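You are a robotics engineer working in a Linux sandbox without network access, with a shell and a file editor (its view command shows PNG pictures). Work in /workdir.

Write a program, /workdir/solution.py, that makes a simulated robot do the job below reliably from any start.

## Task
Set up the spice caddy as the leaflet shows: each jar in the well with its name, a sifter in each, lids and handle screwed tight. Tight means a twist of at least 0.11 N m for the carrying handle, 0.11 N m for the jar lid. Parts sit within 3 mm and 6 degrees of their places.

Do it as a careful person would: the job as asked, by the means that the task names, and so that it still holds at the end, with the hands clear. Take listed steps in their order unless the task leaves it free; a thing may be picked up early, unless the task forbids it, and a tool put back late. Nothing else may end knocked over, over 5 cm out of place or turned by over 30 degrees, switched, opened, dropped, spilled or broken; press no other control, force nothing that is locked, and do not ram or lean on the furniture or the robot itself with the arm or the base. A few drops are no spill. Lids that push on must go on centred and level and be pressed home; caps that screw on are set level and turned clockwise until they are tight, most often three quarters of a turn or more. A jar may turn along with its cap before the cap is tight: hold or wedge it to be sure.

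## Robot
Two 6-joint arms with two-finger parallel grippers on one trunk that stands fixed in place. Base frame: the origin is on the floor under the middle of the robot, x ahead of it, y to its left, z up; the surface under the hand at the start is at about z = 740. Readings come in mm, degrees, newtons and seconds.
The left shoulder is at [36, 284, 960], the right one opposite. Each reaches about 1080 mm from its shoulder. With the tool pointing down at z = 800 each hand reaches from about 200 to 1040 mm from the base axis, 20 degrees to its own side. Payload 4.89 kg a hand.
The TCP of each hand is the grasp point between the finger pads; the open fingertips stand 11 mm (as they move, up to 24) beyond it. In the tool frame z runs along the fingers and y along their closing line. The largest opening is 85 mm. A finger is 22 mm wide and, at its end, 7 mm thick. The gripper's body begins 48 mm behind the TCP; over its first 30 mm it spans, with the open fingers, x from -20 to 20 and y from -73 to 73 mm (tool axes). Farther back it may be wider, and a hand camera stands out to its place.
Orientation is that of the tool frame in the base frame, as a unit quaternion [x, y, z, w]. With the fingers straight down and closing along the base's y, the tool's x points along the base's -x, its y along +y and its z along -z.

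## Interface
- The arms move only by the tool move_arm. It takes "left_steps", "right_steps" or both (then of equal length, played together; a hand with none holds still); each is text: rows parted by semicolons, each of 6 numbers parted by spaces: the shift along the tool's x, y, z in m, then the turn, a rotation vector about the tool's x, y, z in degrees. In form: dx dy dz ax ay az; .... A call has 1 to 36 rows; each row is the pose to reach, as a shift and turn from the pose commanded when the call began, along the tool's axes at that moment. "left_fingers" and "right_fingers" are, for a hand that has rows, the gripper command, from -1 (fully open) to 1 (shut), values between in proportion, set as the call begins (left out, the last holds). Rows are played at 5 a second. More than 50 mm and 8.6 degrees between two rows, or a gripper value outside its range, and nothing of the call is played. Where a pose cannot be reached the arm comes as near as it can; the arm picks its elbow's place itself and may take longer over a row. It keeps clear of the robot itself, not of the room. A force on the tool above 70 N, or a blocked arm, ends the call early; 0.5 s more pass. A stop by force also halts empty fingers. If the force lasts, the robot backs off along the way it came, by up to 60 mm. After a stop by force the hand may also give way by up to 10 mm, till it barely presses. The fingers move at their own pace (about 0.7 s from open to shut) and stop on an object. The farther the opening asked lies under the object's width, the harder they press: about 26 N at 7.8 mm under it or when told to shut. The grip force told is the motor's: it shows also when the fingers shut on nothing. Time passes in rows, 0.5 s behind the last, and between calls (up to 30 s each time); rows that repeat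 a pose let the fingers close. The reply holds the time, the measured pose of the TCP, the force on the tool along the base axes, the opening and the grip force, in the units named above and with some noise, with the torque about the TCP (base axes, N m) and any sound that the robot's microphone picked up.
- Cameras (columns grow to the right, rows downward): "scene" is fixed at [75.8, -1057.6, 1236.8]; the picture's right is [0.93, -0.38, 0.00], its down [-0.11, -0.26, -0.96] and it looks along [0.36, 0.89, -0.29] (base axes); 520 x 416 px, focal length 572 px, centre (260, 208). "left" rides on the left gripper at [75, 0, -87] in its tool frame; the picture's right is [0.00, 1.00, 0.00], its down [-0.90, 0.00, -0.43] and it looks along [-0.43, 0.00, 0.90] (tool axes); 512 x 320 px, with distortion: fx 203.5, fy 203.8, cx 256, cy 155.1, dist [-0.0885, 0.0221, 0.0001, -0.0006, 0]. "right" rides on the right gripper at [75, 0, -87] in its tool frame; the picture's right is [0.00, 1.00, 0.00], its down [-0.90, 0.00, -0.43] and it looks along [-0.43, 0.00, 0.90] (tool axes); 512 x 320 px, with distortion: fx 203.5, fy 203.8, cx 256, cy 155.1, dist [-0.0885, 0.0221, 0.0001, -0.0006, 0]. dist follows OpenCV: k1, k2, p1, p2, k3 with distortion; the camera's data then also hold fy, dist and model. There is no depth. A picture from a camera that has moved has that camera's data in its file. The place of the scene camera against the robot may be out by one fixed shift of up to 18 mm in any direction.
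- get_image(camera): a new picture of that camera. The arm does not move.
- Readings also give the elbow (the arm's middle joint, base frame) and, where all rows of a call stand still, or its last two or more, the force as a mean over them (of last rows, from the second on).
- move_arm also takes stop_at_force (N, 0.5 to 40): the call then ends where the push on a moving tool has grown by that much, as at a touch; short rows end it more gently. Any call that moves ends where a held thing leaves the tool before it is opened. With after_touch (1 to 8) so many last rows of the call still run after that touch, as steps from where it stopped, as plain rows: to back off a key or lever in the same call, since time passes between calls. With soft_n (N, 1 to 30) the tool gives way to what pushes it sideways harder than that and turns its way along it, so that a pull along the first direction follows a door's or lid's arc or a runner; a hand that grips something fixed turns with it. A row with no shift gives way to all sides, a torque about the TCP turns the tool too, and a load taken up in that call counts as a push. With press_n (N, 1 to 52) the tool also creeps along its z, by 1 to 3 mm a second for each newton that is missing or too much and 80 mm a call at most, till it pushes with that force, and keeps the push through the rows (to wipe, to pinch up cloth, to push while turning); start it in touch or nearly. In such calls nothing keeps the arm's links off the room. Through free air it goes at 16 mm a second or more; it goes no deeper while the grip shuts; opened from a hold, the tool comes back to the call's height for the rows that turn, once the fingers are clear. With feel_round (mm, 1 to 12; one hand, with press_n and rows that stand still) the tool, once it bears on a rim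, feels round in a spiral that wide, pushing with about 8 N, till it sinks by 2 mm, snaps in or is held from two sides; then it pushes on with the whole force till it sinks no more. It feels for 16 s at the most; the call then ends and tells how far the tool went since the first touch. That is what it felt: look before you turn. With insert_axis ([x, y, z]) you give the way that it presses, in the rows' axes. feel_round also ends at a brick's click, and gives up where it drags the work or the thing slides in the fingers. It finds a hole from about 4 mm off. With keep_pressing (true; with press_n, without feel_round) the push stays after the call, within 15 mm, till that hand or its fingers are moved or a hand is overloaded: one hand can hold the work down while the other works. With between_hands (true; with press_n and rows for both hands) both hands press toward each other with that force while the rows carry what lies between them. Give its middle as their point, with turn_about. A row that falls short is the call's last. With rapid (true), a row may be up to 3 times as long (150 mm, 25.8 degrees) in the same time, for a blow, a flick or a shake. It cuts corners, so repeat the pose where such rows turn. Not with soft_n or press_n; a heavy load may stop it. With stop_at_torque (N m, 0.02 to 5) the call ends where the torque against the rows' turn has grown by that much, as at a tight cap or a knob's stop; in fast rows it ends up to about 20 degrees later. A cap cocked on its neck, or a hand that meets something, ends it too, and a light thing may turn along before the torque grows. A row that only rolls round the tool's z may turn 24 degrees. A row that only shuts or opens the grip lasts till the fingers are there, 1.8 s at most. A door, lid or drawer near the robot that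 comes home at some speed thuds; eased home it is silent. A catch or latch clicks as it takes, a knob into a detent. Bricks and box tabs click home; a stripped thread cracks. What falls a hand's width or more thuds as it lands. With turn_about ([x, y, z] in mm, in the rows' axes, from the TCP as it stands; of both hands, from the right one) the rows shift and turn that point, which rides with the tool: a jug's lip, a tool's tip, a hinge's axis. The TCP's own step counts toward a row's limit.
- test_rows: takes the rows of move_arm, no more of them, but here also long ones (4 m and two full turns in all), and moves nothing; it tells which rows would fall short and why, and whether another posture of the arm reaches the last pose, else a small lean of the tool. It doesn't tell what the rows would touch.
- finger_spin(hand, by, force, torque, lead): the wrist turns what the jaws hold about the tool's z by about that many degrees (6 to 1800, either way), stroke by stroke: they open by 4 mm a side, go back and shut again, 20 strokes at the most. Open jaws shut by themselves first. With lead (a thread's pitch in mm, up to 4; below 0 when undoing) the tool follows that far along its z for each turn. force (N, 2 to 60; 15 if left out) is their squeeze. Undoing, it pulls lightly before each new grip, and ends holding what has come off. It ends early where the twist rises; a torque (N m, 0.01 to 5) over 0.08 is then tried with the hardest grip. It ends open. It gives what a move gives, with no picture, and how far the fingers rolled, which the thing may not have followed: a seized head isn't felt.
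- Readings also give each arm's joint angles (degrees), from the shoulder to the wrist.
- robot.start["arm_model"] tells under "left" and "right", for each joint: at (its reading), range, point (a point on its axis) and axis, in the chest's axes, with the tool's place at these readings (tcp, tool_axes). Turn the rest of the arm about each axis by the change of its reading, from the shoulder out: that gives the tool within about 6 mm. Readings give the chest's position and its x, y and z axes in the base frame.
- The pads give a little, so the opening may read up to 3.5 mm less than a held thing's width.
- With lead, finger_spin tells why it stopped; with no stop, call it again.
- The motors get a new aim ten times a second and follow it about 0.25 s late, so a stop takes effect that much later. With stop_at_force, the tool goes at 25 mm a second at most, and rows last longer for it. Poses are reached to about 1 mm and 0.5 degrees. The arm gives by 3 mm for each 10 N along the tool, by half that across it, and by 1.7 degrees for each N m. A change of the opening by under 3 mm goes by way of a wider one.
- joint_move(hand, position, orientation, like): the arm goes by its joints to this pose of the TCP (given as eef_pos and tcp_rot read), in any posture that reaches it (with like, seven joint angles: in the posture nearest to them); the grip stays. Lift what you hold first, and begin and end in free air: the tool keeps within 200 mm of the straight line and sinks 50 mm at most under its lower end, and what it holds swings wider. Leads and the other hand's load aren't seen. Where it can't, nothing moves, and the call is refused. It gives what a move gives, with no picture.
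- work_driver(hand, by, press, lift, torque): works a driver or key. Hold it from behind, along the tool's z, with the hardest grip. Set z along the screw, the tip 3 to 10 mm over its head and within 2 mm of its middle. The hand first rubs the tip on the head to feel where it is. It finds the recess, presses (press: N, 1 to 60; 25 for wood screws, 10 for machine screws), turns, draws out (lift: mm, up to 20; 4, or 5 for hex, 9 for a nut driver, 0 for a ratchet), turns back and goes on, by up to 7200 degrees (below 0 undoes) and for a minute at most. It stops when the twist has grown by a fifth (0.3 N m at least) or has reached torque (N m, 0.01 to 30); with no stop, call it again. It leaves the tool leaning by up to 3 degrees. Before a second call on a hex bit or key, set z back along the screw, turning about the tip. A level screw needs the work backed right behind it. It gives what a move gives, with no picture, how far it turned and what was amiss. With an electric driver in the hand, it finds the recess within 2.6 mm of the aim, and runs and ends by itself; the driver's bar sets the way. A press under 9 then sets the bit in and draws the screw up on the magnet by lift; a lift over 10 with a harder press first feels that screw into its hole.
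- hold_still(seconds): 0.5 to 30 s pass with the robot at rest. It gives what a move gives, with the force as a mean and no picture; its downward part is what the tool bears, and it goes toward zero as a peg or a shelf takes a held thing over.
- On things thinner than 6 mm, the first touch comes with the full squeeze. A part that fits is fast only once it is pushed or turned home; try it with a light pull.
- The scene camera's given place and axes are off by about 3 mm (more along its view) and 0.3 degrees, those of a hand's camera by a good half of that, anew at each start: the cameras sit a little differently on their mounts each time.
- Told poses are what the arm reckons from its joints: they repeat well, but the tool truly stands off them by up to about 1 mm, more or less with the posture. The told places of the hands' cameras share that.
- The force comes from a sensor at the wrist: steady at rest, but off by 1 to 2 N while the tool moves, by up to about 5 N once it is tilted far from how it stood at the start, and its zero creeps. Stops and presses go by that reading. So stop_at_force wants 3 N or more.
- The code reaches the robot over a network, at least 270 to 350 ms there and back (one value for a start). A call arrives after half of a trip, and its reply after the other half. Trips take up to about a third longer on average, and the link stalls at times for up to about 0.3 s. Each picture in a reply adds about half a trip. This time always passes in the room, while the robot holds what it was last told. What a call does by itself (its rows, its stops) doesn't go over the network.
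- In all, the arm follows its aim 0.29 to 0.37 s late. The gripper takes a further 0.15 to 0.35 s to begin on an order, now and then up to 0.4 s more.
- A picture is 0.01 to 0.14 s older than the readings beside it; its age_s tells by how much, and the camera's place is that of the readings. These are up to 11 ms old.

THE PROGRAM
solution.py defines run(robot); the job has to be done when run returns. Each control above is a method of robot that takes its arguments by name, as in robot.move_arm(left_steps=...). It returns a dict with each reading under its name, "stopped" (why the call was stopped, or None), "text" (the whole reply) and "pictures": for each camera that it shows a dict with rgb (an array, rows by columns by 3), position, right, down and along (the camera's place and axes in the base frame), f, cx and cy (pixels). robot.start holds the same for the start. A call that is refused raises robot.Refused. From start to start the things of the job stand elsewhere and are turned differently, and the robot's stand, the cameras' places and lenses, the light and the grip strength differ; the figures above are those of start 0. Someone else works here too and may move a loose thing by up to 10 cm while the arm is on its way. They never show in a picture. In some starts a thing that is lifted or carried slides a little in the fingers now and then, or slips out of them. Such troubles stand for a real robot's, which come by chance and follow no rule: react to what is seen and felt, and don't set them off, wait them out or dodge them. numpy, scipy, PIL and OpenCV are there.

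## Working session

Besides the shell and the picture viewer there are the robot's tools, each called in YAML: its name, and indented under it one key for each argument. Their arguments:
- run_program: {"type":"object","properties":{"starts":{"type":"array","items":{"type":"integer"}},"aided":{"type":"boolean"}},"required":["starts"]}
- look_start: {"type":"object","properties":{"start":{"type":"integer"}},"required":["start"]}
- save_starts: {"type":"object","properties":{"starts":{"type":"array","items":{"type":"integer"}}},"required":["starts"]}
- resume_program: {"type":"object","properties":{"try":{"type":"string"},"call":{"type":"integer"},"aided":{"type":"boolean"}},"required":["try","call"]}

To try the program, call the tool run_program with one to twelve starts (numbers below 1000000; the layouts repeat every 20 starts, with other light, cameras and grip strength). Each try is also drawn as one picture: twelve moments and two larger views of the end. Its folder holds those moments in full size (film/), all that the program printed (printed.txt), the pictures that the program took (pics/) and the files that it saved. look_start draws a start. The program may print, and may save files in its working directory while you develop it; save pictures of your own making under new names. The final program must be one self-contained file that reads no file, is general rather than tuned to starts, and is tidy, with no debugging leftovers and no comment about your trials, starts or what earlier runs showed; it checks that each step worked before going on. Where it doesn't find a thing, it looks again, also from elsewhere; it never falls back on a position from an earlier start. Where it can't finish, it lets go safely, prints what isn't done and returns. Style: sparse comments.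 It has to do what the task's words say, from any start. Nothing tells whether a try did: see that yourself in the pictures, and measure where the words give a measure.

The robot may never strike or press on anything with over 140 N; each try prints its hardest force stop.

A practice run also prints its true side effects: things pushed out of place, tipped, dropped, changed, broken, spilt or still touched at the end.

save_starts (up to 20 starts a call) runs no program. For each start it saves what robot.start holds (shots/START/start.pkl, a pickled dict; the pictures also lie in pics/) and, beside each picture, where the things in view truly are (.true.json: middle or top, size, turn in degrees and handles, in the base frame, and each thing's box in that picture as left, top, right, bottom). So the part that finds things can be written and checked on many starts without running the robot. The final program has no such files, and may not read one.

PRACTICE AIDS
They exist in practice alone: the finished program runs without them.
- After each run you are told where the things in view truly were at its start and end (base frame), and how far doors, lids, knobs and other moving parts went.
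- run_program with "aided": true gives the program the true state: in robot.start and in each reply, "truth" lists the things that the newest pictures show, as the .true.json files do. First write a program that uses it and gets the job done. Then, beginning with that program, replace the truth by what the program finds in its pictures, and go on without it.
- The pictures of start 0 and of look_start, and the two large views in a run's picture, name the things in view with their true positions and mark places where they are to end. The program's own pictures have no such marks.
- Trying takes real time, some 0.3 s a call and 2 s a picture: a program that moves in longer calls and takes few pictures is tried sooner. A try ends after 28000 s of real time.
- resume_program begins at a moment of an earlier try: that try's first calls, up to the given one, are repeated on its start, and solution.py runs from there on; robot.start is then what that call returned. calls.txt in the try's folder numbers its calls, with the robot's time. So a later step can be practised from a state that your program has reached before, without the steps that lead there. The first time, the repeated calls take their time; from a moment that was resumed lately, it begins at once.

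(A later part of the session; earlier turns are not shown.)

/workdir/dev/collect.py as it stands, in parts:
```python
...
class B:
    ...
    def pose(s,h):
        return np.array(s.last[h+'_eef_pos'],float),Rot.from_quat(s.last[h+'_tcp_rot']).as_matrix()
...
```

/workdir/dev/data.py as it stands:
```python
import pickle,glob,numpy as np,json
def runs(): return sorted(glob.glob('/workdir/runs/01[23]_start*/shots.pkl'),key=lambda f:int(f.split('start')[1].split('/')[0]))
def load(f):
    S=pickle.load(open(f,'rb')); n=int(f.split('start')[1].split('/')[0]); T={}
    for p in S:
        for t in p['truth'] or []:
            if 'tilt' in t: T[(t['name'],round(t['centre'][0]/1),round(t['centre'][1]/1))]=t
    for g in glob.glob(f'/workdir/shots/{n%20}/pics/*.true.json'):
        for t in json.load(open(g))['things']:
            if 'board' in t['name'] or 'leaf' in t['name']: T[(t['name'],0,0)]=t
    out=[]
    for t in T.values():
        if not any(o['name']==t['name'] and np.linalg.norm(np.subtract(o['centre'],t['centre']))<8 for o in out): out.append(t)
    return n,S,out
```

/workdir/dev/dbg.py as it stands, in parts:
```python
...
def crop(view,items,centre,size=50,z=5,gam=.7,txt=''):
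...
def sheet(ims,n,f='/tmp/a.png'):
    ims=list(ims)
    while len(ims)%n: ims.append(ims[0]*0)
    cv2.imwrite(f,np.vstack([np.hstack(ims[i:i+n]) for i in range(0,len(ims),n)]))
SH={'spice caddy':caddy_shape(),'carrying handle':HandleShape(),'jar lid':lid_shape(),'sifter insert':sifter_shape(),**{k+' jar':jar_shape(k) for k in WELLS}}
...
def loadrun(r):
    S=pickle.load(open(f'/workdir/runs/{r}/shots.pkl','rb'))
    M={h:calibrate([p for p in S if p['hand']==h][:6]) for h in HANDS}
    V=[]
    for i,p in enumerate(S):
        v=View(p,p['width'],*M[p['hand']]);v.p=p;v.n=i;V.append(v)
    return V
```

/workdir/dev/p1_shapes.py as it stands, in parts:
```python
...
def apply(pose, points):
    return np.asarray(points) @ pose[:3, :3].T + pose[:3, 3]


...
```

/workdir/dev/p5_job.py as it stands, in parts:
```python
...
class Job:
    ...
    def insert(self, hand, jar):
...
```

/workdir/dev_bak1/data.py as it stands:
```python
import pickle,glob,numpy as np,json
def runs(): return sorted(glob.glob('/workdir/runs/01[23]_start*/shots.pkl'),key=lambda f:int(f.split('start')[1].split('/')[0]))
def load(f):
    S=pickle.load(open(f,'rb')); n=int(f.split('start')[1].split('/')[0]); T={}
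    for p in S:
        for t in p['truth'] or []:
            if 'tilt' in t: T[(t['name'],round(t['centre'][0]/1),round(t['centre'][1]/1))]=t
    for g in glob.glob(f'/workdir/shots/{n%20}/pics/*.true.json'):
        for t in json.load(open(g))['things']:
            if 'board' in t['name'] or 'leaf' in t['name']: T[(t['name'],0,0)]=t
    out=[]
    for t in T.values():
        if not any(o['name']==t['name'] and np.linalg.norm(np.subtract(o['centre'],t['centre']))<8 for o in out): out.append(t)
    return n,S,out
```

```bash
cd /workdir/dev; sed -n 331,660p p5_job.py; cat build.py; cat lg.sh sb.py ed.py exp.py; cat dbg.py
```

```text
            raise Problem(f"the place of the {part.name} cannot be reached")
        note('plan_place', part.name, 'clear %.1f' % min(options, key=first)[1])  #D
        return min(options, key=first)[2]

    def find_caddy_again(self, hand):
        if not self.world.find_caddy(self.look_about(hand, self.world.caddy.centre)):
            self.find([self.world.caddy])
            self.engage(hand)

    def hover(self, hand, plan, opening=None):
        """Brings the hand to a pose that is planned from the caddy's, and measures the caddy from there."""
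        world = self.world
        for _ in range(4):
            goal, before = plan(), world.caddy.pose
            self.travel(hand, goal, opening)
            view = self.look(hand)
            if not world.track_caddy(view):
                self.find_caddy_again(hand)
            elif mismatch(world.caddy.pose, before) < 12:
                self.compare(world.caddy, world.caddy.pose, 'hover')  #D
                return view
        raise Problem("the caddy could not be measured")

    def sits(self, part, seat, view):
        """Whether the view shows a part at its seat."""
        caddy = self.world.caddy
        expected = caddy.pose @ seat
        if part.kind == "sifter":
            pose, agree = fit_holes(expected, view)
        else:
            others = self.world.hulls(but=self.world.stack_at(seat[0, 3]))
            pose, agree, _ = fit(part.shape, expected, [view], (1, 1, 1.5, 0.3, 0.3, 1), others, caddy.pose[:3, :3])
        d = inverse(caddy.pose) @ pose  #D
        note('seated', part.name, d[:3, 3] - seat[:3, 3], turn_vector(d[:3, :3] @ seat[:3, :3].T), '%.2f' % agree)  #D
        self.compare(part, pose, 'seated')  #D
        return agree > 0.3 and np.linalg.norm((pose - expected)[:3, 3]) < 4

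    def aim_at_sifter(self, seat, view):
        """Shifts a lid's seat to the sifter as it is seen, since a jar has play in its well."""
        world = self.world
        sifter = next(part for part in world.stack_at(seat[0, 3]) if part.kind == "sifter")
        pose, darkness = fit_holes(sifter.pose, view)
        note('aim', pose[:3, 3] - sifter.centre, '%.2f' % darkness)  #D
        self.compare(sifter, pose, 'aim')  #D
        if darkness < 0.17:
            sifter.seat = sifter.pose = None
            raise Problem("a jar has lost its sifter")
        return shifted(seat, (pose[:3, 3] - sifter.centre) @ world.caddy.pose[:3, :3])

    def lower_into(self, hand, seat, spread):
        """Lowers the held part at its seat, and around it where it lands on a rim. Tells whether it went in."""
        kind, caddy = hand.held.kind, self.world.caddy
        goal, above = caddy.pose @ seat @ inverse(hand.grip), caddy.axis * (WAY_IN[kind] + 6)
        way = [shifted(goal, above + 14 * caddy.axis)]
        for offset in [0 * UP] + [spread * heading(angle) for angle in (0, 180, 60, 240, 120, 300)]:
            aim = goal @ pose_of(offset)
            hand.move(*way, shifted(aim, above), settle=1, step=25)
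            short = hand.feel(shifted(aim, -6 * caddy.axis), 4.0, 3.0) - 6
            note('insert', hand.held.name, offset, 'short %.1f' % short)  #D
            if -6 < short < SLACK[kind]:
                return True
            way = [shifted(aim, above)]
            if short <= -6:
                break
        hand.move(shifted(way[0], 20 * caddy.axis), step=20)
        return False

    def insert(self, hand, jar):
        world, part = self.world, hand.held
        lookout = UP * (WAY_IN[part.kind] + {"handle": 25, "jar": 25, "sifter": 45, "lid": 78}[part.kind])

        def above_seat():
            return world.caddy.pose @ shifted(self.plan_place(hand, self.seat_for(part, jar)), lookout) @ inverse(hand.grip)

        for spread in (1.4, 2.8):
            view = self.hover(hand, above_seat)
            if not self.measure_grip(hand, view) or angle_between(hand.grip[:3, 2], -UP) > 7:
                raise Problem(f"the {part.name} does not sit well in the fingers")
            seat = self.plan_place(hand, self.seat_for(part, jar))
            if part.kind == "lid":
                seat = self.aim_at_sifter(seat, view)
            if self.lower_into(hand, seat, spread):
                break
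        else:
            raise Problem(f"the {part.name} does not go in")
        self.release(hand)
        part.seat = seat
        hand.move(hand.eased(shifted(hand.pose, world.caddy.axis * (GRIP_DEPTH[part.kind] + 50))), settle=2, step=30)
        view = hand.look()
        world.track_caddy(view)
        if not self.sits(part, seat, view):
            part.seat = None
            raise Problem(f"the {part.name} does not sit in its place")

    def fit_in(self, choices, jar=None):
        """Takes one of the parts to its place, standing it up first if it lies."""
        for _ in range(5):
            loose = [part for part in choices if part.seat is None]
            if all(part.pose is None for part in loose):
                self.find(loose)
            if self.in_work not in loose or self.in_work.pose is None:
                self.in_work = min((part for part in loose if part.pose is not None), key=self.awkwardness)
            hand = self.pick(self.in_work)
            if angle_between(hand.grip[:3, 2], -UP) < 5:
                return self.insert(hand, jar)
            self.put_aside(hand)
        raise Problem(f"the {self.in_work.name} does not stay upright")

    def awkwardness(self, part):
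        room = gap_to(self.world.hulls(but=[part]), apply(part.pose, part.shape.skin))
        return part.tilt / 10 - min(room, 30) + part.failures * 20

    # ------------------------------------------------------------ screwing

    def turning_pose(self, hand, part, roll):
        height = part.top - GRIP_DEPTH[part.kind] + tip_depth(2 * part.radius)
        return hand.posed(part.centre + part.axis * height, -part.axis, roll)

    def free_rolls(self, hand, part, surroundings):
        """The widest span of the last joint in which the hand is clear at a seated part."""
        rolls = np.arange(-165, 166, 5)
        poses = [self.turning_pose(hand, part, roll) for roll in rolls]
        free = [hand.reaches(pose) and self.clearance(hand, pose, [2 * part.radius + 10], surroundings) > 3 for pose in poses]
        spans = [[roll for roll, _ in run] for is_free, run in itertools.groupby(zip(rolls, free), key=second) if is_free]
        outward = part.centre - self.world.caddy.centre
        return max(spans, default=[], key=lambda span: len(span) + 4 * (
            self.turning_pose(hand, part, np.mean(span))[:2, 0] @ outward[:2] > 0))

    def plan_hold(self, parts):
        """The hand that turns the parts, and a pose in which the other presses on the caddy's far end."""
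        world, options = self.world, []
        for turner in self.hands:
            holder = self.other(turner)
            poses = [self.turning_pose(turner, part, 0) for part in parts]
            if not all(turner.reaches(pose) for pose in poses):
                continue
            sweep = [cylinder(80, -180, 0), cylinder(105, -200, -75)]
            busy = [solid.placed(pose) for pose in poses for solid in sweep]
            busy += [solid for pose in poses for d in (0, 80) for solid in turner.solids(backed(pose, d))]
            for end in (-1, 1):
                if any(part.seat[0, 3] * end > 20 for part in parts):
                    continue
                stack = world.stack_at(126 * end)
                spot = (126 * end, 0, max(thing.seat[2, 3] + thing.top for thing in stack)) if stack else (155 * end, 0, 0)
                spot = apply(world.caddy.pose, spot)
                ground, things, _ = self.surroundings(holder, but=[world.caddy, *stack])
                for angle, lean in itertools.product(range(0, 360, 30), (25, 40)):
                    rotation = turn(UP * angle) @ turn((0, lean, 0)) @ DOWN
                    pose = pose_of(spot - rotation @ (-8, 0, tip_depth(0) - 0.5), rotation)
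                    if holder.reaches(pose) and holder.reaches(shifted(pose, UP * 150)):
                        clear = self.clearance(holder, pose, [0], (ground, things, world.walls[:2] + busy))
                        options.append((abs(holder.roll_of(pose)) / 30 + lean / 10 - min(clear, 35), clear, turner, pose))
        if not options or min(options, key=first)[1] < 0:
            raise Problem("the caddy cannot be held")
        note('plan_hold', 'clear %.1f' % min(options, key=first)[1], min(options, key=first)[2].name, 'turns')  #D
        return min(options, key=first)[2:]

    def hold_caddy(self, parts):
        """Presses the caddy down with one hand. Returns the other."""
        caddy = self.world.caddy
        turner, pose = self.plan_hold(parts)
        holder, relative = self.other(turner), inverse(caddy.pose) @ pose
        self.engage(holder)
        self.hover(holder, lambda: shifted(caddy.pose @ relative, UP * 50), 0)
        pose = caddy.pose @ relative
        holder.move(shifted(pose, UP * 8), settle=1, step=25)
        self.holder = holder
        if not holder.feel(shifted(pose, UP * -16), 6.0, 3.0):
            raise Problem("the caddy was not felt under the fingers")
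        holder.call(np.zeros((6, 6)), press_n=15, keep_pressing=True, insert_axis=[float(v) for v in -holder.pose[2, :3]])
        return turner

    def let_go_of_caddy(self):
        holder, self.holder = self.holder, None
        if holder:
            holder.pose = holder.measured()
            holder.move(shifted(holder.pose, UP * 16), step=3)
            holder.move(backed(shifted(holder.pose, UP * 20), 40))

    def stroke(self, hand, part, span, angle, **options):
        """Grips a seated part, turns it by up to that angle and lets go. Tells whether the twist stopped it."""
        opening = 2 * part.radius + 10
        angle = float(np.clip(angle, span[0] - span[-1], span[-1] - span[0]))
        roll = hand.roll_of(hand.pose)
        back = roll - np.clip(roll, span[0] + max(angle, 0), span[-1] + min(angle, 0))
        if abs(back) > 1:
            hand.roll(back)
        hand.close_on(part, opening)
        angle, stopped = hand.roll(angle, pitch=PITCH[part.kind], **options)
        part.turned += angle
        note('  turned %.0f' % part.turned, stopped)  #D
        hand.set_fingers(opening)
        return stopped

    def screw(self, hand, part):
        """Turns fast along most of the thread, then slowly until the twist is reached twice at one angle."""
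        world, full = self.world, THREAD_TURN[part.kind]
        rise = GRIP_DEPTH[part.kind] + 45

        def free_span():
            span = self.free_rolls(hand, part, self.surroundings(hand, world.stack_at(part.seat[0, 3]), self.other(hand).pose))
            if len(span) < 6:
                raise Problem(f"there is no room to turn the {part.name}")
            return span

        span = free_span()
        across = [roll for roll in span if abs(self.turning_pose(hand, part, roll)[:3, 0] @ world.caddy.pose[:3, 1]) > 0.95]
        entry = min(across, key=abs) if across else np.mean(span)
        self.hover(hand, lambda: backed(self.turning_pose(hand, part, entry), rise), 2 * part.radius + 10)
        span = free_span()
        note('screw', part.name, hand.name, span[0], span[-1])  #D
        goal = self.turning_pose(hand, part, entry)
        hand.move(backed(goal, GRIP_DEPTH[part.kind] + 5))
        if hand.feel(goal, 6.0) > 2.5:
            raise Problem(f"the fingers met something beside the {part.name}")
        stopped, stops = False, [-np.inf]
        while not stopped and part.turned < full - 35:
            stopped = self.stroke(hand, part, span, full - 30 - part.turned, step=16, stop_at_torque=0.13)
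        while part.turned < full + 200 and (len(stops) < 2 or stops[-1] - stops[-2] > 15):
            if self.stroke(hand, part, span, 50 if len(stops) < 2 else 24, step=1.5, stop_at_torque=TIGHTENING_TORQUE):
                stops.append(part.turned)
        part.tight = full - 150 < part.turned < full + 200
        while not part.tight and part.turned > -60:
            self.stroke(hand, part, span, -70 - part.turned, step=16)
        part.seat[2, 3] = SET_HEIGHT[part.kind] - part.tight * PITCH[part.kind] * full / 360
        if abs(entry - hand.roll_of(hand.pose)) > 1:
            hand.roll(hand.roll_of(hand.pose) - entry)
        hand.move(hand.eased(backed(hand.pose, rise)), settle=2, step=30)
        view = hand.look()
        world.track_caddy(view)
        self.compare(world.caddy, world.caddy.pose, 'screwed')  #D
        self.sits(part, part.seat, view)  #D
        if not part.tight:
            part.seat, part.turned = None, 0.0
            raise Problem(f"the {part.name} did not run down its thread")

    def tighten(self, parts):
        turner = self.hold_caddy(parts)
        for part in parts:
            self.screw(turner, part)
        self.let_go_of_caddy()

    # ------------------------------------------------------------ the steps

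    def recover(self):
        """Brings the hands clear and empty after a step went wrong."""
        for hand in self.hands:
            if hand is not self.holder and hand.pose[2, 3] < 1000:
                hand.pose = hand.measured()
                hand.move(hand.eased(backed(hand.pose, 50)), step=20)
        self.let_go_of_caddy()
        for hand in self.hands:
            if hand.held:
                self.put_aside(hand)

    def open_steps(self):
        """What is still to do, in the leaflet's order: words, method and its arguments."""
        world = self.world

        def on(jar, kind):
            return [part for part in world.stack_at(WELLS[jar.spice]) if part.kind == kind]

        if world.handle.seat is None:
            yield "set the handle on its stud", self.fit_in, [world.handle]
        if not world.handle.tight:
            yield "tighten the handle", self.tighten, [world.handle]
        inner_first = sorted(world.jars, key=lambda jar: abs(WELLS[jar.spice]))
        for jar in inner_first:
            if jar.seat is None:
                yield f"put the {jar.name} in its well", self.fit_in, [jar], jar
        for jar in inner_first:
            if not on(jar, "sifter"):
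                yield f"put a sifter in the {jar.name}", self.fit_in, world.sifters, jar
        for pair in (world.jars[1::-1], world.jars[2:]):
            for jar in pair:
                if not on(jar, "lid"):
                    yield f"set a lid on the {jar.name}", self.fit_in, world.lids, jar
            for jar in pair:
                if not any(lid.tight for lid in on(jar, "lid")):
                    loose = [lid for each in pair for lid in on(each, "lid") if not lid.tight]
                    yield f"tighten the lid of the {jar.name}", self.tighten, loose

    def work(self):
        setbacks, upset = collections.Counter(), False
        while step := next(self.open_steps(), None):
            words, method, *arguments = step
            note('STEP', words)  #D
            try:
                if upset:
                    self.recover()
                method(*arguments)
                upset, self.in_work = False, None
            except (Problem, self.robot.Refused) as problem:
                print(f"Setback: {problem}.")
                note('SETBACK', problem)  #D
                upset, part, self.in_work = True, self.in_work, None
                if part and part.seat is None:
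                    part.pose, part.failures = None, part.failures + 1
                setbacks[words] += 1
                if setbacks[words] >= 5 or DEBUG['clock'] > 1300: return  #D
                if setbacks[words] >= 10:
                    return

    def withdraw(self):
        for action in (self.recover, *(functools.partial(self.park, hand) for hand in self.hands)):
            try:
                action()
            except (Problem, self.robot.Refused) as problem:
                print(f"Setback: {problem}.")


def run(robot):
    DEBUG['on'] = True  #D
    import atexit, pickle  #D
    job = Job(robot)
    try: job.work()  #D
    finally: pickle.dump(DEBUG['shots'], open('shots.pkl', 'wb')); job.work = lambda: 0  #D
    job.work()
    job.withdraw()
    left = [step[0] for step in job.open_steps()]
    print(f"Not done: {'; '.join(left)}." if left else "The spice caddy is set up.")
import sys,re
final='final' in sys.argv
out=''
for f in ('p1_shapes','p2_views','p3_world','p4_arm','p5_job'):
    for l in open(f'/workdir/dev/{f}.py'):
        if l.startswith('from p') or (final and l.rstrip().endswith('#D')): continue
        out+=l
out=re.sub(r'\n{4,}','\n\n\n',out); out=re.sub(r'\n\n\n(    )',r'\n\n\1',out)
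open('/workdir/solution.py','w').write(out); compile(out,'s','exec'); print(out.count('\n'),'lines')
#!/bin/bash
# lg.sh run from to [grep -v pattern]
awk -v a=$2 -v b=$3 '$1>=a && $1<=b' /workdir/runs/$1/log.txt | sed -E "s/the force on the tool changed by as much as was asked.*/FORCE/; s/the torque grew by.*/TORQUE/; s/np.float64//g; s/\['(left|right)_fingers'\]/fing/; s/ +/ /g; s/\[ /[/g; s/stopped in row //; s/\((left|right) hand\)//; s/\['stop_at_(force|torque)'\]/\1/; s/\[\]$//" | grep -Ev "${4:-zzzz}" | cut -c1-${5:-200}
import sys,re,glob
pat,n=sys.argv[1],int(sys.argv[2]); key=sys.argv[3] if len(sys.argv)>3 else ''
def short(l):
    l=re.sub(r"the force on the tool changed by as much as was asked.*","FORCE",l);l=re.sub(r"the torque grew by.*","TORQUE",l)
    l=re.sub(r"\['(left|right)_fingers'\]","fing",l);l=re.sub(r"\['stop_at_(force|torque)'\]",r"\1",l)
    return re.sub(r' +',' ',l.replace('np.float64','')).replace('[ ','[').rstrip().removesuffix('[]')[:170]
for f in sorted(glob.glob(f'/workdir/runs/{pat}/log.txt')):
    L=[l for l in open(f) if ' pic ' not in l or key=='pic'];seen=set()
    for i,l in enumerate(L):
        if 'SETBACK' in l and key in l and l[6:] not in seen:
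            seen.add(l[6:]);print('==',f.split('/')[-2]);print('\n'.join(short(x) for x in L[max(i-n,0):i+1]))
def sub(f, a, b, n=1):
    s=open('/workdir/dev/'+f).read()
    assert s.count(a)>=1, (f, a[:60])
    assert n!=1 or s.count(a)==1, ('multi', f, a[:60])
    open('/workdir/dev/'+f,'w').write(s.replace(a,b))
def between(f, a, b, new):
    """replace from the start of a up to (not including) b"""
    s=open('/workdir/dev/'+f).read()
    assert s.count(a)==1, (f,a,s.count(a))
    i=s.index(a); j=s.index(b,i+1) if b else len(s)
    open('/workdir/dev/'+f,'w').write(s[:i]+new+s[j:])
"""python3 exp.py file.py : solution.py = debug build with run replaced by the file's"""
import sys,subprocess
subprocess.run(['python3','build.py'],cwd='/workdir/dev')
s=open('/workdir/solution.py').read()
open('/workdir/solution.py','w').write(s[:s.index('def run(robot)')]+open(sys.argv[1]).read())
import sys; sys.path.insert(0,'/workdir/dev')
from p3_world import *
import p3_world
from data import *
np.set_printoptions(suppress=True,precision=2,linewidth=200)
def mkviews(S):
    M={h:calibrate([p for p in S if p['hand']==h and p['width']>84][:4]) for h in HANDS}
    V=[]
    for p in S:
        v=View(p,p['width'],*M[p['hand']]);v.hand=p['hand'];v.tag=p['tag'];v.p=p;V.append(v)
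    return V,M
def crop(view,items,centre,size=50,z=5,gam=.7,txt=''):
    c=view.project(np.asarray(centre,float)).round()
    A=np.array([[z,0,-(c[0]-size)*z],[0,z,-(c[1]-size)*z]],float)
    im=cv2.warpAffine(view.image[...,::-1].copy(),A,(int(2*size*z),int(2*size*z)),flags=cv2.INTER_CUBIC)
    im=(255*(np.clip(im,0,255)/255)**gam).astype(np.uint8)
    for k,(shape,pose) in enumerate(items):
        e=visible_edges(shape,pose,view,[])
        for q in view.project(apply(pose,e[:,:3])):
            q=A@np.r_[q,1]
            cv2.circle(im,(int(q[0]*16),int(q[1]*16)),14,[(255,255,0),(255,0,255),(0,255,0)][k%3],-1,cv2.LINE_AA,4)
    cv2.putText(im,txt,(2,12),0,.42,(0,255,255),1)
    return im
def sheet(ims,n,f='/tmp/a.png'):
    ims=list(ims)
    while len(ims)%n: ims.append(ims[0]*0)
    cv2.imwrite(f,np.vstack([np.hstack(ims[i:i+n]) for i in range(0,len(ims),n)]))
SH={'spice caddy':caddy_shape(),'carrying handle':HandleShape(),'jar lid':lid_shape(),'sifter insert':sifter_shape(),**{k+' jar':jar_shape(k) for k in WELLS}}
def board_of(n,T):
    b=[t for t in T if 'board' in t['name']]
    return np.array(b[0]['centre'][:2])
def tpose(t,B):
    c=np.array(t['centre'],float);R=turn(UP*t['yaw'])
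    if t['name']=='spice caddy': return pose_of(c+[0,0,12],turn([0,-t['tilt'],0])@R)
    if 2<t['tilt']<60:
        d=c[:2]-B;o=np.abs(d)-(140,360);k=o.argmax();out=np.zeros(3);out[k]=np.sign(d[k])
        R=turn(np.cross(UP,out)*t['tilt'])@R
    return pose_of(c,R)

PAL={'wood':(60,70,90),'bamboo':(0,140,255),'pale':(160,230,255),'dark':(120,0,120),'white':(255,255,255),'red':(0,0,255),'green':(0,220,0),'blue':(255,60,0),'yellow':(0,255,255)}
def cmap(v): return sum(v.colours[k][...,None]/255*np.array(c) for k,c in PAL.items()).astype(np.uint8)
def loadrun(r):
    S=pickle.load(open(f'/workdir/runs/{r}/shots.pkl','rb'))
    M={h:calibrate([p for p in S if p['hand']==h][:6]) for h in HANDS}
    V=[]
    for i,p in enumerate(S):
        v=View(p,p['width'],*M[p['hand']]);v.p=p;v.n=i;V.append(v)
    return V
```

```bash
cd /workdir; cat dev/bias.py; python3 dev/bias.py '016*' | tail -40; python3 dev/sb.py '016_start8' 14 "does not go in"
```

```text
import sys,re,glob,collections,numpy as np
np.set_printoptions(suppress=True,precision=1,floatmode='fixed')
A=collections.defaultdict(list)
for f in sorted(glob.glob(f'/workdir/runs/{sys.argv[1]}/log.txt')):
    D=collections.defaultdict(list);hand=None;cad=None
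    for l in open(f):
        if ' pic ' in l: hand=l.split()[-1];cad=None
        m=re.search(r'TRUE (\w+) (?:\w+ )?(\w+) .*err \[(.*)\] tilt (\S+)/\S+ yaw (\S+)/',l)
        if not m: continue
        e=np.array(m[3].split(),float)
        if m[1]=='hover': cad=e
        if m[1]=='held' and cad is not None:
            a=np.radians(float(m[5]));Rm=np.array([[-np.cos(a),-np.sin(a),0],[-np.sin(a),np.cos(a),0],[0,0,1]]);held=e
            if m[2]!='sifter': A['held '+m[2]].append(Rm@e);A['caddy at '+m[2]].append(Rm@cad);A['rel '+m[2]].append(Rm@(cad-e))
        if m[1]=='aim': A['aim'].append(Rm@e);A['rel aim'].append(Rm@(e-held));D[hand].append(Rm@(e-held))
    print(f.split('/')[-2][9:],*[(h[0],np.mean(v,0)[:2].round(1).tolist()) for h,v in D.items()],end='; ')
print()
for k,v in A.items(): print(k,len(v),np.mean(v,0),np.std(v,0))
1 ('r', [1.2, -0.0]); 10; 11 ('r', [0.2, 0.1]); 12 ('r', [0.0, 0.0]); 19 ('r', [0.4, -0.2]) ('l', [0.4, -0.8]); 2 ('r', [0.1, -0.0]); 4 ('r', [0.3, -0.0]); 5 ('r', [1.2, -0.2]); 6 ('r', [0.6, 0.1]); 7; 8 ('r', [0.8, 0.0]); 9 ('r', [0.4, -0.1]); 
held handle 12 [-2.9 -0.4 -3.4] [0.7 0.5 0.7]
caddy at handle 12 [-0.5 -0.3  1.3] [0.7 0.6 0.5]
rel handle 12 [2.4 0.1 4.7] [0.4 0.4 0.5]
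held jar 49 [-1.0 -0.1  0.5] [1.0 0.8 1.4]
caddy at jar 49 [-0.7 -0.1  1.3] [0.8 0.8 0.7]
rel jar 49 [0.3 0.0 0.8] [0.6 0.5 1.5]
held lid 42 [-0.9 -0.1 -0.6] [0.7 0.7 0.6]
caddy at lid 42 [-0.4 -0.1  1.0] [1.0 0.9 0.8]
rel lid 42 [0.5 0.1 1.6] [0.8 0.5 1.0]
aim 41 [-0.3 -0.2  0.8] [0.9 0.6 1.0]
rel aim 41 [ 0.6 -0.1  1.3] [0.8 0.4 1.2]
== 016_start8
 335 left force [677.1 -151.1 884.7] F [-0.1 1.0 1.0] Tz 0.020 w 44.0 40.4 ["stopped in row 3 (left hand): FORCE
 335 insert pepper jar [0.0 0.0 0.0] short 29.3
 338 left force [674.5 -151.1 884.9] F [0.5 0.3 0.9] Tz 0.000 w 44.0 40.4 ["stopped in row 3 (left hand): FORCE
 338 insert pepper jar [2.8 0.0 0.0] short 29.3
 341 left force [680.0 -151.4 884.4] F [0.7 0.5 0.8] Tz 0.010 w 44.0 41.0 ["stopped in row 3 (left hand): FORCE
 341 insert pepper jar [-2.8 0.0 0.0] short 29.3
 344 left force [676.2 -149.5 884.7] F [-0.1 -0.5 0.6] Tz 0.000 w 44.0 40.6 ["stopped in row 3 (left hand): FORCE
 344 insert pepper jar [1.4 2.4 0.0] short 29.2
 347 left force [678.3 -152.7 885.8] F [0.1 2.0 0.3] Tz 0.040 w 44.0 40.5 ["stopped in row 3 (left hand): FORCE
 347 insert pepper jar [-1.4 -2.4 0.0] short 30.5
 350 left force [678.8 -149.6 884.5] F [-0.4 -0.6 1.8] Tz -0.010 w 44.0 41.1 ["stopped in row 3 (left hand): FORCE
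 350 insert pepper jar [-1.4 2.4 0.0] short 29.2
 353 left force [675.7 -152.7 885.5] F [0.4 2.5 0.6] Tz 0.030 w 44.0 40.6 ["stopped in row 3 (left hand): FORCE
 353 insert pepper jar [1.4 -2.4 0.0] short 30.0
 355 SETBACK the pepper jar does not go in
```

```bash
cd /workdir; cat dev/st.py; python3 dev/st.py '016*' | cut -c1-260 | head -40; grep -h SETBACK runs/016*/log.txt | cut -c7- | sort | uniq -c | sort -rn
```

```text
import sys,re,glob,collections,numpy as np
D=collections.defaultdict(list)
for f in sorted(glob.glob(f'/workdir/runs/{sys.argv[1]}/log.txt')):
    s=f.split('start')[1].split('/')[0];cur=[];kind=None
    for l in list(open(f))+['0 STEP']:
        m=re.search(r'insert (?:\w+ )?(\w+) \[.*short (\S+)',l)
        if m: kind=m[1];cur.append(float(m[2]))
        if 'STEP' in l and cur:
            D['last '+kind].append(cur[-1])
            if len(cur)>1: print(s,l.split()[0],kind,*cur)
            cur=[]
        m=re.search(r'^ *\d+ (seated|aim|track) (?:(?:\w+ )?(\w+) )?\[.* (\S+)$',l)
        if m: D[m[1]+' '+str(m[2])].append(float(m[3]))
        m=re.search(r'track_caddy.* (\S+) \d+$',l)
        if m: D['caddy'].append(float(m[1]))
        m=re.search(r" grip (?:\w+ )?(\w+) .*\['(\S+)', '(\d\S+)'",l)
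        if m: D['grip '+m[1]].append(max(float(m[2]),float(m[3])))
        m=re.search(r'turned (\d+) True',l)
        if m: D['turn %d'%(int(m[1])>800)].append(int(m[1]))
for k,v in sorted(D.items()): print(k,len(v),np.round(np.percentile(v,[0,10,50,90,100]),2))
1 574 lid 7.3 15.1 -1.3
1 654 lid 6.1 13.9 6.0 13.0 6.0 12.6 13.1 5.7 13.6 13.3 13.5 12.9 13.4 12.4
1 738 lid 7.0 14.2 7.3 13.1 14.8 7.0 15.0 6.6 14.5 -2.6
1 959 lid 6.6 14.6 -2.7
11 255 jar 20.4 21.0 -0.6
11 296 jar 21.9 22.7 -0.1
11 551 sifter -6.0 -3.8
11 840 lid 13.1 14.1 -3.2
11 884 lid 9.4 17.2 9.2 17.2 -0.1
12 276 jar 22.7 0.1
12 531 lid 7.1 7.0 -2.4
12 575 lid 8.9 9.4 8.9 16.1 16.0 -0.1
12 797 lid 9.2 9.2 16.7 9.3 8.6 15.6 -0.1
19 480 lid 7.3 14.9 -2.1
19 523 lid 7.5 7.5 7.0 15.4 -1.7
2 386 sifter 3.0 3.0
2 639 lid 8.1 8.1 14.9 -1.1
5 688 lid 8.2 14.9 -1.4
5 721 lid 8.3 16.3 -1.0
5 909 lid 14.1 15.2 7.2 14.8 7.3 -2.4
5 946 lid 7.8 14.9 -1.4
6 550 lid 7.7 15.6 -1.3
8 355 jar 30.2 30.1 28.9 30.0 30.0 29.1 30.1 29.3 29.3 29.3 29.2 30.5 29.2 30.0
9 414 jar 8.4 8.1 8.3 8.4 8.1 8.1 8.1 3.3
9 667 lid 7.6 15.0 -1.5
9 711 lid 7.0 13.4 12.5 13.1 -2.7
9 925 lid 13.6 14.7 -2.3
aim None 41 [0.24 0.41 0.54 0.65 0.71]
caddy 406 [0.44 0.55 0.63 0.72 0.79]
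grip handle 24 [0.25 0.36 0.61 0.71 0.78]
grip jar 85 [0.33 0.39 0.48 0.56 0.69]
grip lid 46 [0.64 0.7  0.81 0.85 0.88]
grip sifter 51 [0.16 0.57 1.24 1.53 1.74]
last handle 12 [-3.6  -3.19 -3.   -2.7  -2.4 ]
last jar 47 [-1.9 -1.6 -0.2  2.2 30. ]
last lid 39 [-4.1  -2.62 -1.5  -0.42 12.4 ]
last sifter 40 [-3.8  -2.21 -1.15  0.95  3.  ]
seated handle 24 [0.46 0.5  0.62 0.72 0.76]
seated jar 46 [0.45 0.51 0.6  0.66 0.7 ]
seated lid 74 [0.65 0.72 0.78 0.84 0.86]
      9 SETBACK the left hand has no free way
      5 SETBACK the left arm was stopped (out of reach)
      3 SETBACK the paprika jar was not found
      3 SETBACK the chives jar was not gripped squarely
      2 SETBACK the pepper jar was not gripped squarely
      2 SETBACK the paprika jar cannot be reached
      1 SETBACK the sifter was not gripped squarely
      1 SETBACK the sifter slipped out of the fingers
      1 SETBACK the right hand has no free way
      1 SETBACK the pepper jar slipped out of the fingers
      1 SETBACK the pepper jar does not go in
      1 SETBACK the paprika jar was not gripped squarely
      1 SETBACK the lid does not sit well in the fingers
      1 SETBACK the lid does not go in
      1 SETBACK the handle cannot be reached
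```

```bash
cd /workdir; dev/lg.sh 016_start8 275 335 "insert|force" 190; dev/lg.sh 016_start8 353 420 "xxxx" 190
```

```text
 281 right fing [675.6 25.7 856.1] F [-0.1 0.1 0.5] Tz 0.010 w 56.0 0.0 
 283 pic 29 right
 283 track_caddy [0.2 0.4 0.3] [-0.6 0.1 0.0] 0.68 747
 283 seated chives jar [-0.4 0.7 0.7] [0.0 0.0 -0.0] 0.64
 283 TRUE seated chives jar [676.0, 28.0, 812.0] err [-0.9 -1.1 1.7] tilt 0.5/0 yaw -90.2/-90
 283 STEP put the pepper jar in its well
 283 plan_pick pepper jar left -61 70.0 tilt 0
 292 left fing [822.3 212.3 923.2] F [0.0 -0.1 0.9] Tz 0.020 w 70.0 0.0 
 292 pic 30 left
 292 track pepper jar [-0.0 -0.2 0.0] 0.23
 292 TRUE pick pepper jar [822.0, 211.0, 802.0] err [0.7 -1.3 0.0] tilt 0.0/0 yaw 50.1/-40
 300 left fing [822.6 211.0 844.4] F [0.9 0.2 0.2] Tz 0.030 w 44.0 40.7 
 301 plan_place pepper jar clear 14.3
 306 pic 31 left
 306 track_caddy [1.8 -0.7 -0.3] [0.9 -0.3 0.0] 0.56 788
 306 TRUE hover caddy [675.0, -25.0, 775.0] err [1.1 -1.4 1.6] tilt 0.4/0 yaw -90.1/-90
 306 grip pepper jar [-0.1 -0.0 0.3] [-0.0 -4.0 0.0] ['0.39', '0.39'] 227
 306 TRUE held pepper jar [672.0, -150.0, 859.0] err [2.2 -1.5 5.3] tilt 3.8/1 yaw -0.2/0
 306 plan_place pepper jar clear 14.0
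 330 plan_place pepper jar clear 14.0
 331 pic 32 left
 331 track_caddy [-0.0 0.1 -0.2] [-0.1 0.1 -0.1] 0.58 776
 331 TRUE hover caddy [675.0, -25.0, 775.0] err [1.1 -1.3 1.4] tilt 0.3/0 yaw -90.2/-90
 331 grip pepper jar [-1.2 0.0 0.1] [0.0 -1.1 0.0] ['0.39', '0.40'] 226
 331 TRUE held pepper jar [673.0, -151.0, 856.0] err [3.6 -1.7 5.5] tilt 1.5/4 yaw -0.2/0
 331 plan_place pepper jar clear 14.1
 353 left force [675.7 -152.7 885.5] F [0.4 2.5 0.6] Tz 0.030 w 44.0 40.6 ["3 : FORCE
 353 insert pepper jar [1.4 -2.4 0.0] short 30.0
 355 SETBACK the pepper jar does not go in
 355 STEP put the pepper jar in its well
 358 pic 33 left
 358 grip pepper jar [-0.2 0.0 0.2] [-0.0 -0.1 0.0] ['0.40', '0.39'] 226
 358 TRUE held pepper jar [674.0, -154.0, 909.0] err [3.8 -0.9 5.0] tilt 0.2/5 yaw -0.3/0
 362 pic 34 left
 362 grip pepper jar [0.2 0.0 0.0] [-0.0 0.2 0.0] ['0.43', '0.40'] 226
 362 TRUE held pepper jar [476.0, -128.0, 815.0] err [3.6 -1.5 4.6] tilt 0.3/5 yaw 0.2/0
 365 left force [482.2 -126.6 839.7] F [1.0 0.9 0.1] Tz 0.020 w 44.0 40.0 ["6 : FORCE
 365 put_aside pepper jar [480.0 -128.0 790.0] [-0.0 -0.0 1.0] left 11.7
 367 left fing [482.2 -126.6 839.7] F [0.6 0.5 0.3] Tz 0.020 w 68.0 0.2 
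 369 plan_pick pepper jar right -61 70.0 tilt 0
 376 right fing [481.0 -127.4 911.5] F [-0.2 -0.1 0.3] Tz 0.010 w 70.0 0.1 
 376 pic 35 right
 376 track pepper jar [-7.6 1.0 0.0] 0.25
 376 TRUE pick pepper jar [473.0, -126.0, 790.0] err [-0.6 -1.0 0.0] tilt 0.0/0 yaw 0.2/0
 380 right force [473.4 -126.5 832.4] F [-0.9 0.8 0.3] Tz 0.020 w 70.0 0.0 
 383 right fing [473.2 -126.6 832.5] F [-0.4 1.0 0.8] Tz 0.010 w 44.0 40.6 
 385 plan_place pepper jar clear 14.3
 388 right [] [676.4 -152.2 905.2] F [-0.3 0.0 0.8] Tz 0.010 w 0.0 32.1 ['heard: thud', '11 : the held thing left the tool; the commanded pose is now the measured one']
 388 SETBACK the pepper jar slipped out of the fingers
 388 STEP put the pepper jar in its well
 396 pic 36 left
 396 pic 37 right
 398 pic 38 left
 398 pic 39 right
 401 pic 40 left
 401 pic 41 right
 405 pic 42 left
 405 pic 43 right
 408 pic 44 left
 408 pic 45 right
 410 pic 46 left
 410 pic 47 right
 410 find_caddy [674.7 -25.9 788.2] 0.57 8159
 410 found [('caddy', [675, -26, 788], 0), ('pepper jar', [536, -115, 762], 90), ('paprika jar', [723, -305, 802], 0), ('sifter', [790, 327, 759], 0), ('sifter', [567, -40, 747], 0), ('sifte
 410 plan_pick pepper jar right -37 70.0 tilt 90
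```

```bash
cd /workdir/dev; cat > /tmp/h.py <<'E'
from dbg import *
V=loadrun('016_start8')
ims=[]
for n in (28,31,33):
    v=V[n];p=v.p;print(n,p['held'],p['grip'][:3,3])
    sh=SH[p['held']];pose=v.tool@p['grip']
    ims.append(crop(v,[],pose[:3,3],60,4)); ims.append(crop(v,[(sh,pose)],pose[:3,3],60,4))
for v in V:
    if v.p['held']=='handle':
        p=v.p;sh=SH['carrying handle'];pose=v.tool@p['grip']
        ims.append(crop(v,[],pose[:3,3]+[0,0,30],80,3)); ims.append(crop(v,[(sh,pose)],pose[:3,3]+[0,0,30],80,3));
sheet(ims[:6]+ims[-2:],4)
E
PYTHONPATH=. python3 /tmp/h.py
```

```text
Traceback (most recent call last):
  File "/tmp/h.py", line 1, in <module>
    from dbg import *
  File "/workdir/dev/dbg.py", line 2, in <module>
    from p3_world import *
  File "/workdir/dev/p3_world.py", line 1, in <module>
    from p2_views import *  #D
    ^^^^^^^^^^^^^^^^^^^^^^
  File "/workdir/dev/p2_views.py", line 1, in <module>
    from p1_shapes import *  #D
    ^^^^^^^^^^^^^^^^^^^^^^^
  File "/workdir/dev/p1_shapes.py", line 10, in <module>
    import cv2
ModuleNotFoundError: No module named 'cv2'
```

View /tmp/a.png

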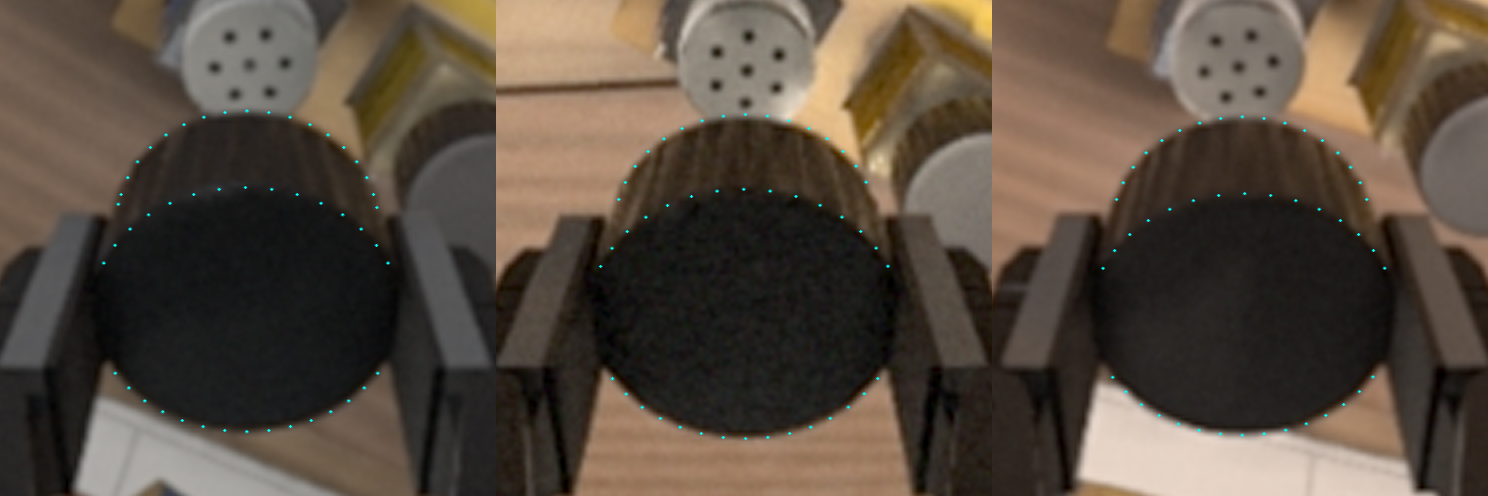

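```bash
cd /workdir/dev; sed -i '1i import sys; sys.path.insert(0,"/workdir/dev")' /tmp/h.py; python3 /tmp/h.py
```

```text
28 chives jar [ 0.00 -0.00 43.26]
31 pepper jar [ 0.00  0.00 43.26]
33 pepper jar [-1.31 -0.03 43.72]
```

View /tmp/a.png

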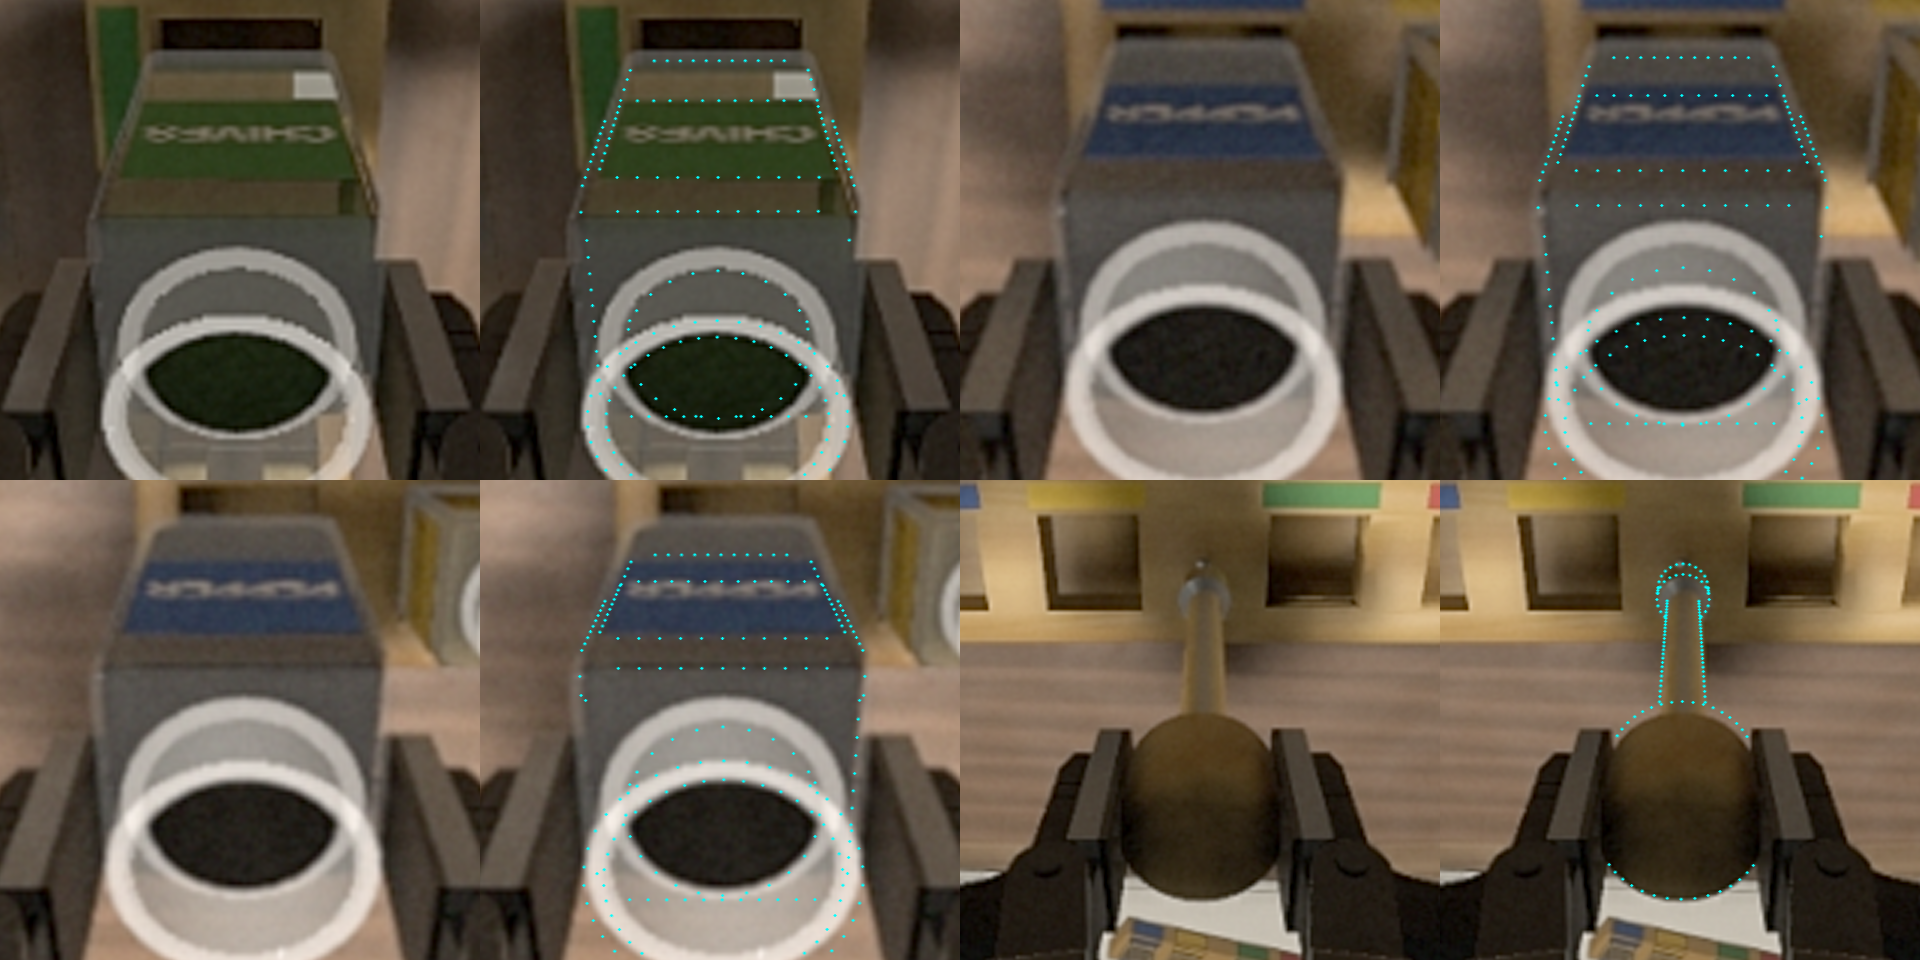

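```bash
cd /workdir/dev; cat > /tmp/held.py <<'E'
import sys; sys.path.insert(0,"/workdir/dev")
from dbg import *
import glob
H=collections.defaultdict(list)
for f in sorted(glob.glob('/workdir/runs/016_*')):
    r=f.split('/')[-1]
    for v in loadrun(r):
        if v.p['held']:
            v.run=r; H[v.p['held'].split()[-1]].append(v)
pickle.dump(dict(H),open('/tmp/held.pkl','wb')); print({k:len(v) for k,v in H.items()})
E
python3 /tmp/held.py; cat > /tmp/h.py <<'E'
import sys; sys.path.insert(0,"/workdir/dev")
from dbg import *
H=pickle.load(open('/tmp/held.pkl','rb'))
ims=[]
for v in H['handle']:
    g=v.p['grip'];pose=v.tool@g
    print(v.run,v.n,g[:3,3],g[:3,2])
    ims.append(crop(v,[(SH['carrying handle'],pose)],apply(pose,[0,0,55]),45,3.5,gam=.55,txt=f'{v.run} {v.n}'))
sheet(ims[:18],6)
E
python3 /tmp/h.py | head -18
```

```text
{'handle': 24, 'jar': 85, 'sifter': 51, 'lid': 46}
016_start1 13 [-0.00  0.00 70.78] [-0.00 -0.00 -1.00]
016_start10 13 [-41.44   0.00  53.35] [ 0.79 -0.00 -0.62]
016_start10 14 [-44.87  -0.00  56.04] [ 0.79 -0.00 -0.62]
016_start10 16 [ 0.00 -0.00 70.79] [-0.00  0.00 -1.00]
016_start11 13 [ 58.96   0.00 -11.25] [-0.89 -0.00  0.45]
016_start11 14 [55.04 -0.06 -6.13] [-0.89  0.00  0.45]
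016_start11 16 [35.51  0.00 62.01] [-0.67 -0.00 -0.74]
016_start11 17 [34.09  0.16 64.53] [-0.70  0.00 -0.71]
016_start11 19 [ 0.00 -0.00 70.79] [-0.00  0.00 -1.00]
016_start12 13 [-0.00 -0.00 70.78] [-0.00 -0.00 -1.00]
016_start19 13 [ 0.00  0.00 70.78] [-0.00 -0.00 -1.00]
016_start2 13 [-0.00 -0.00 70.78] [ 0.00 -0.00 -1.00]
016_start4 13 [ 0.00  0.00 70.78] [-0.00  0.00 -1.00]
016_start5 13 [38.13  0.00 59.50] [-0.71 -0.00 -0.70]
016_start5 14 [36.41 -0.03 62.54] [-0.74 -0.00 -0.67]
016_start5 29 [34.51  0.00 62.89] [-0.65 -0.00 -0.76]
016_start5 30 [32.47 -0.02 62.66] [-0.66  0.00 -0.75]
016_start5 32 [ 0.00 -0.00 70.79] [-0.00  0.00 -1.00]
```

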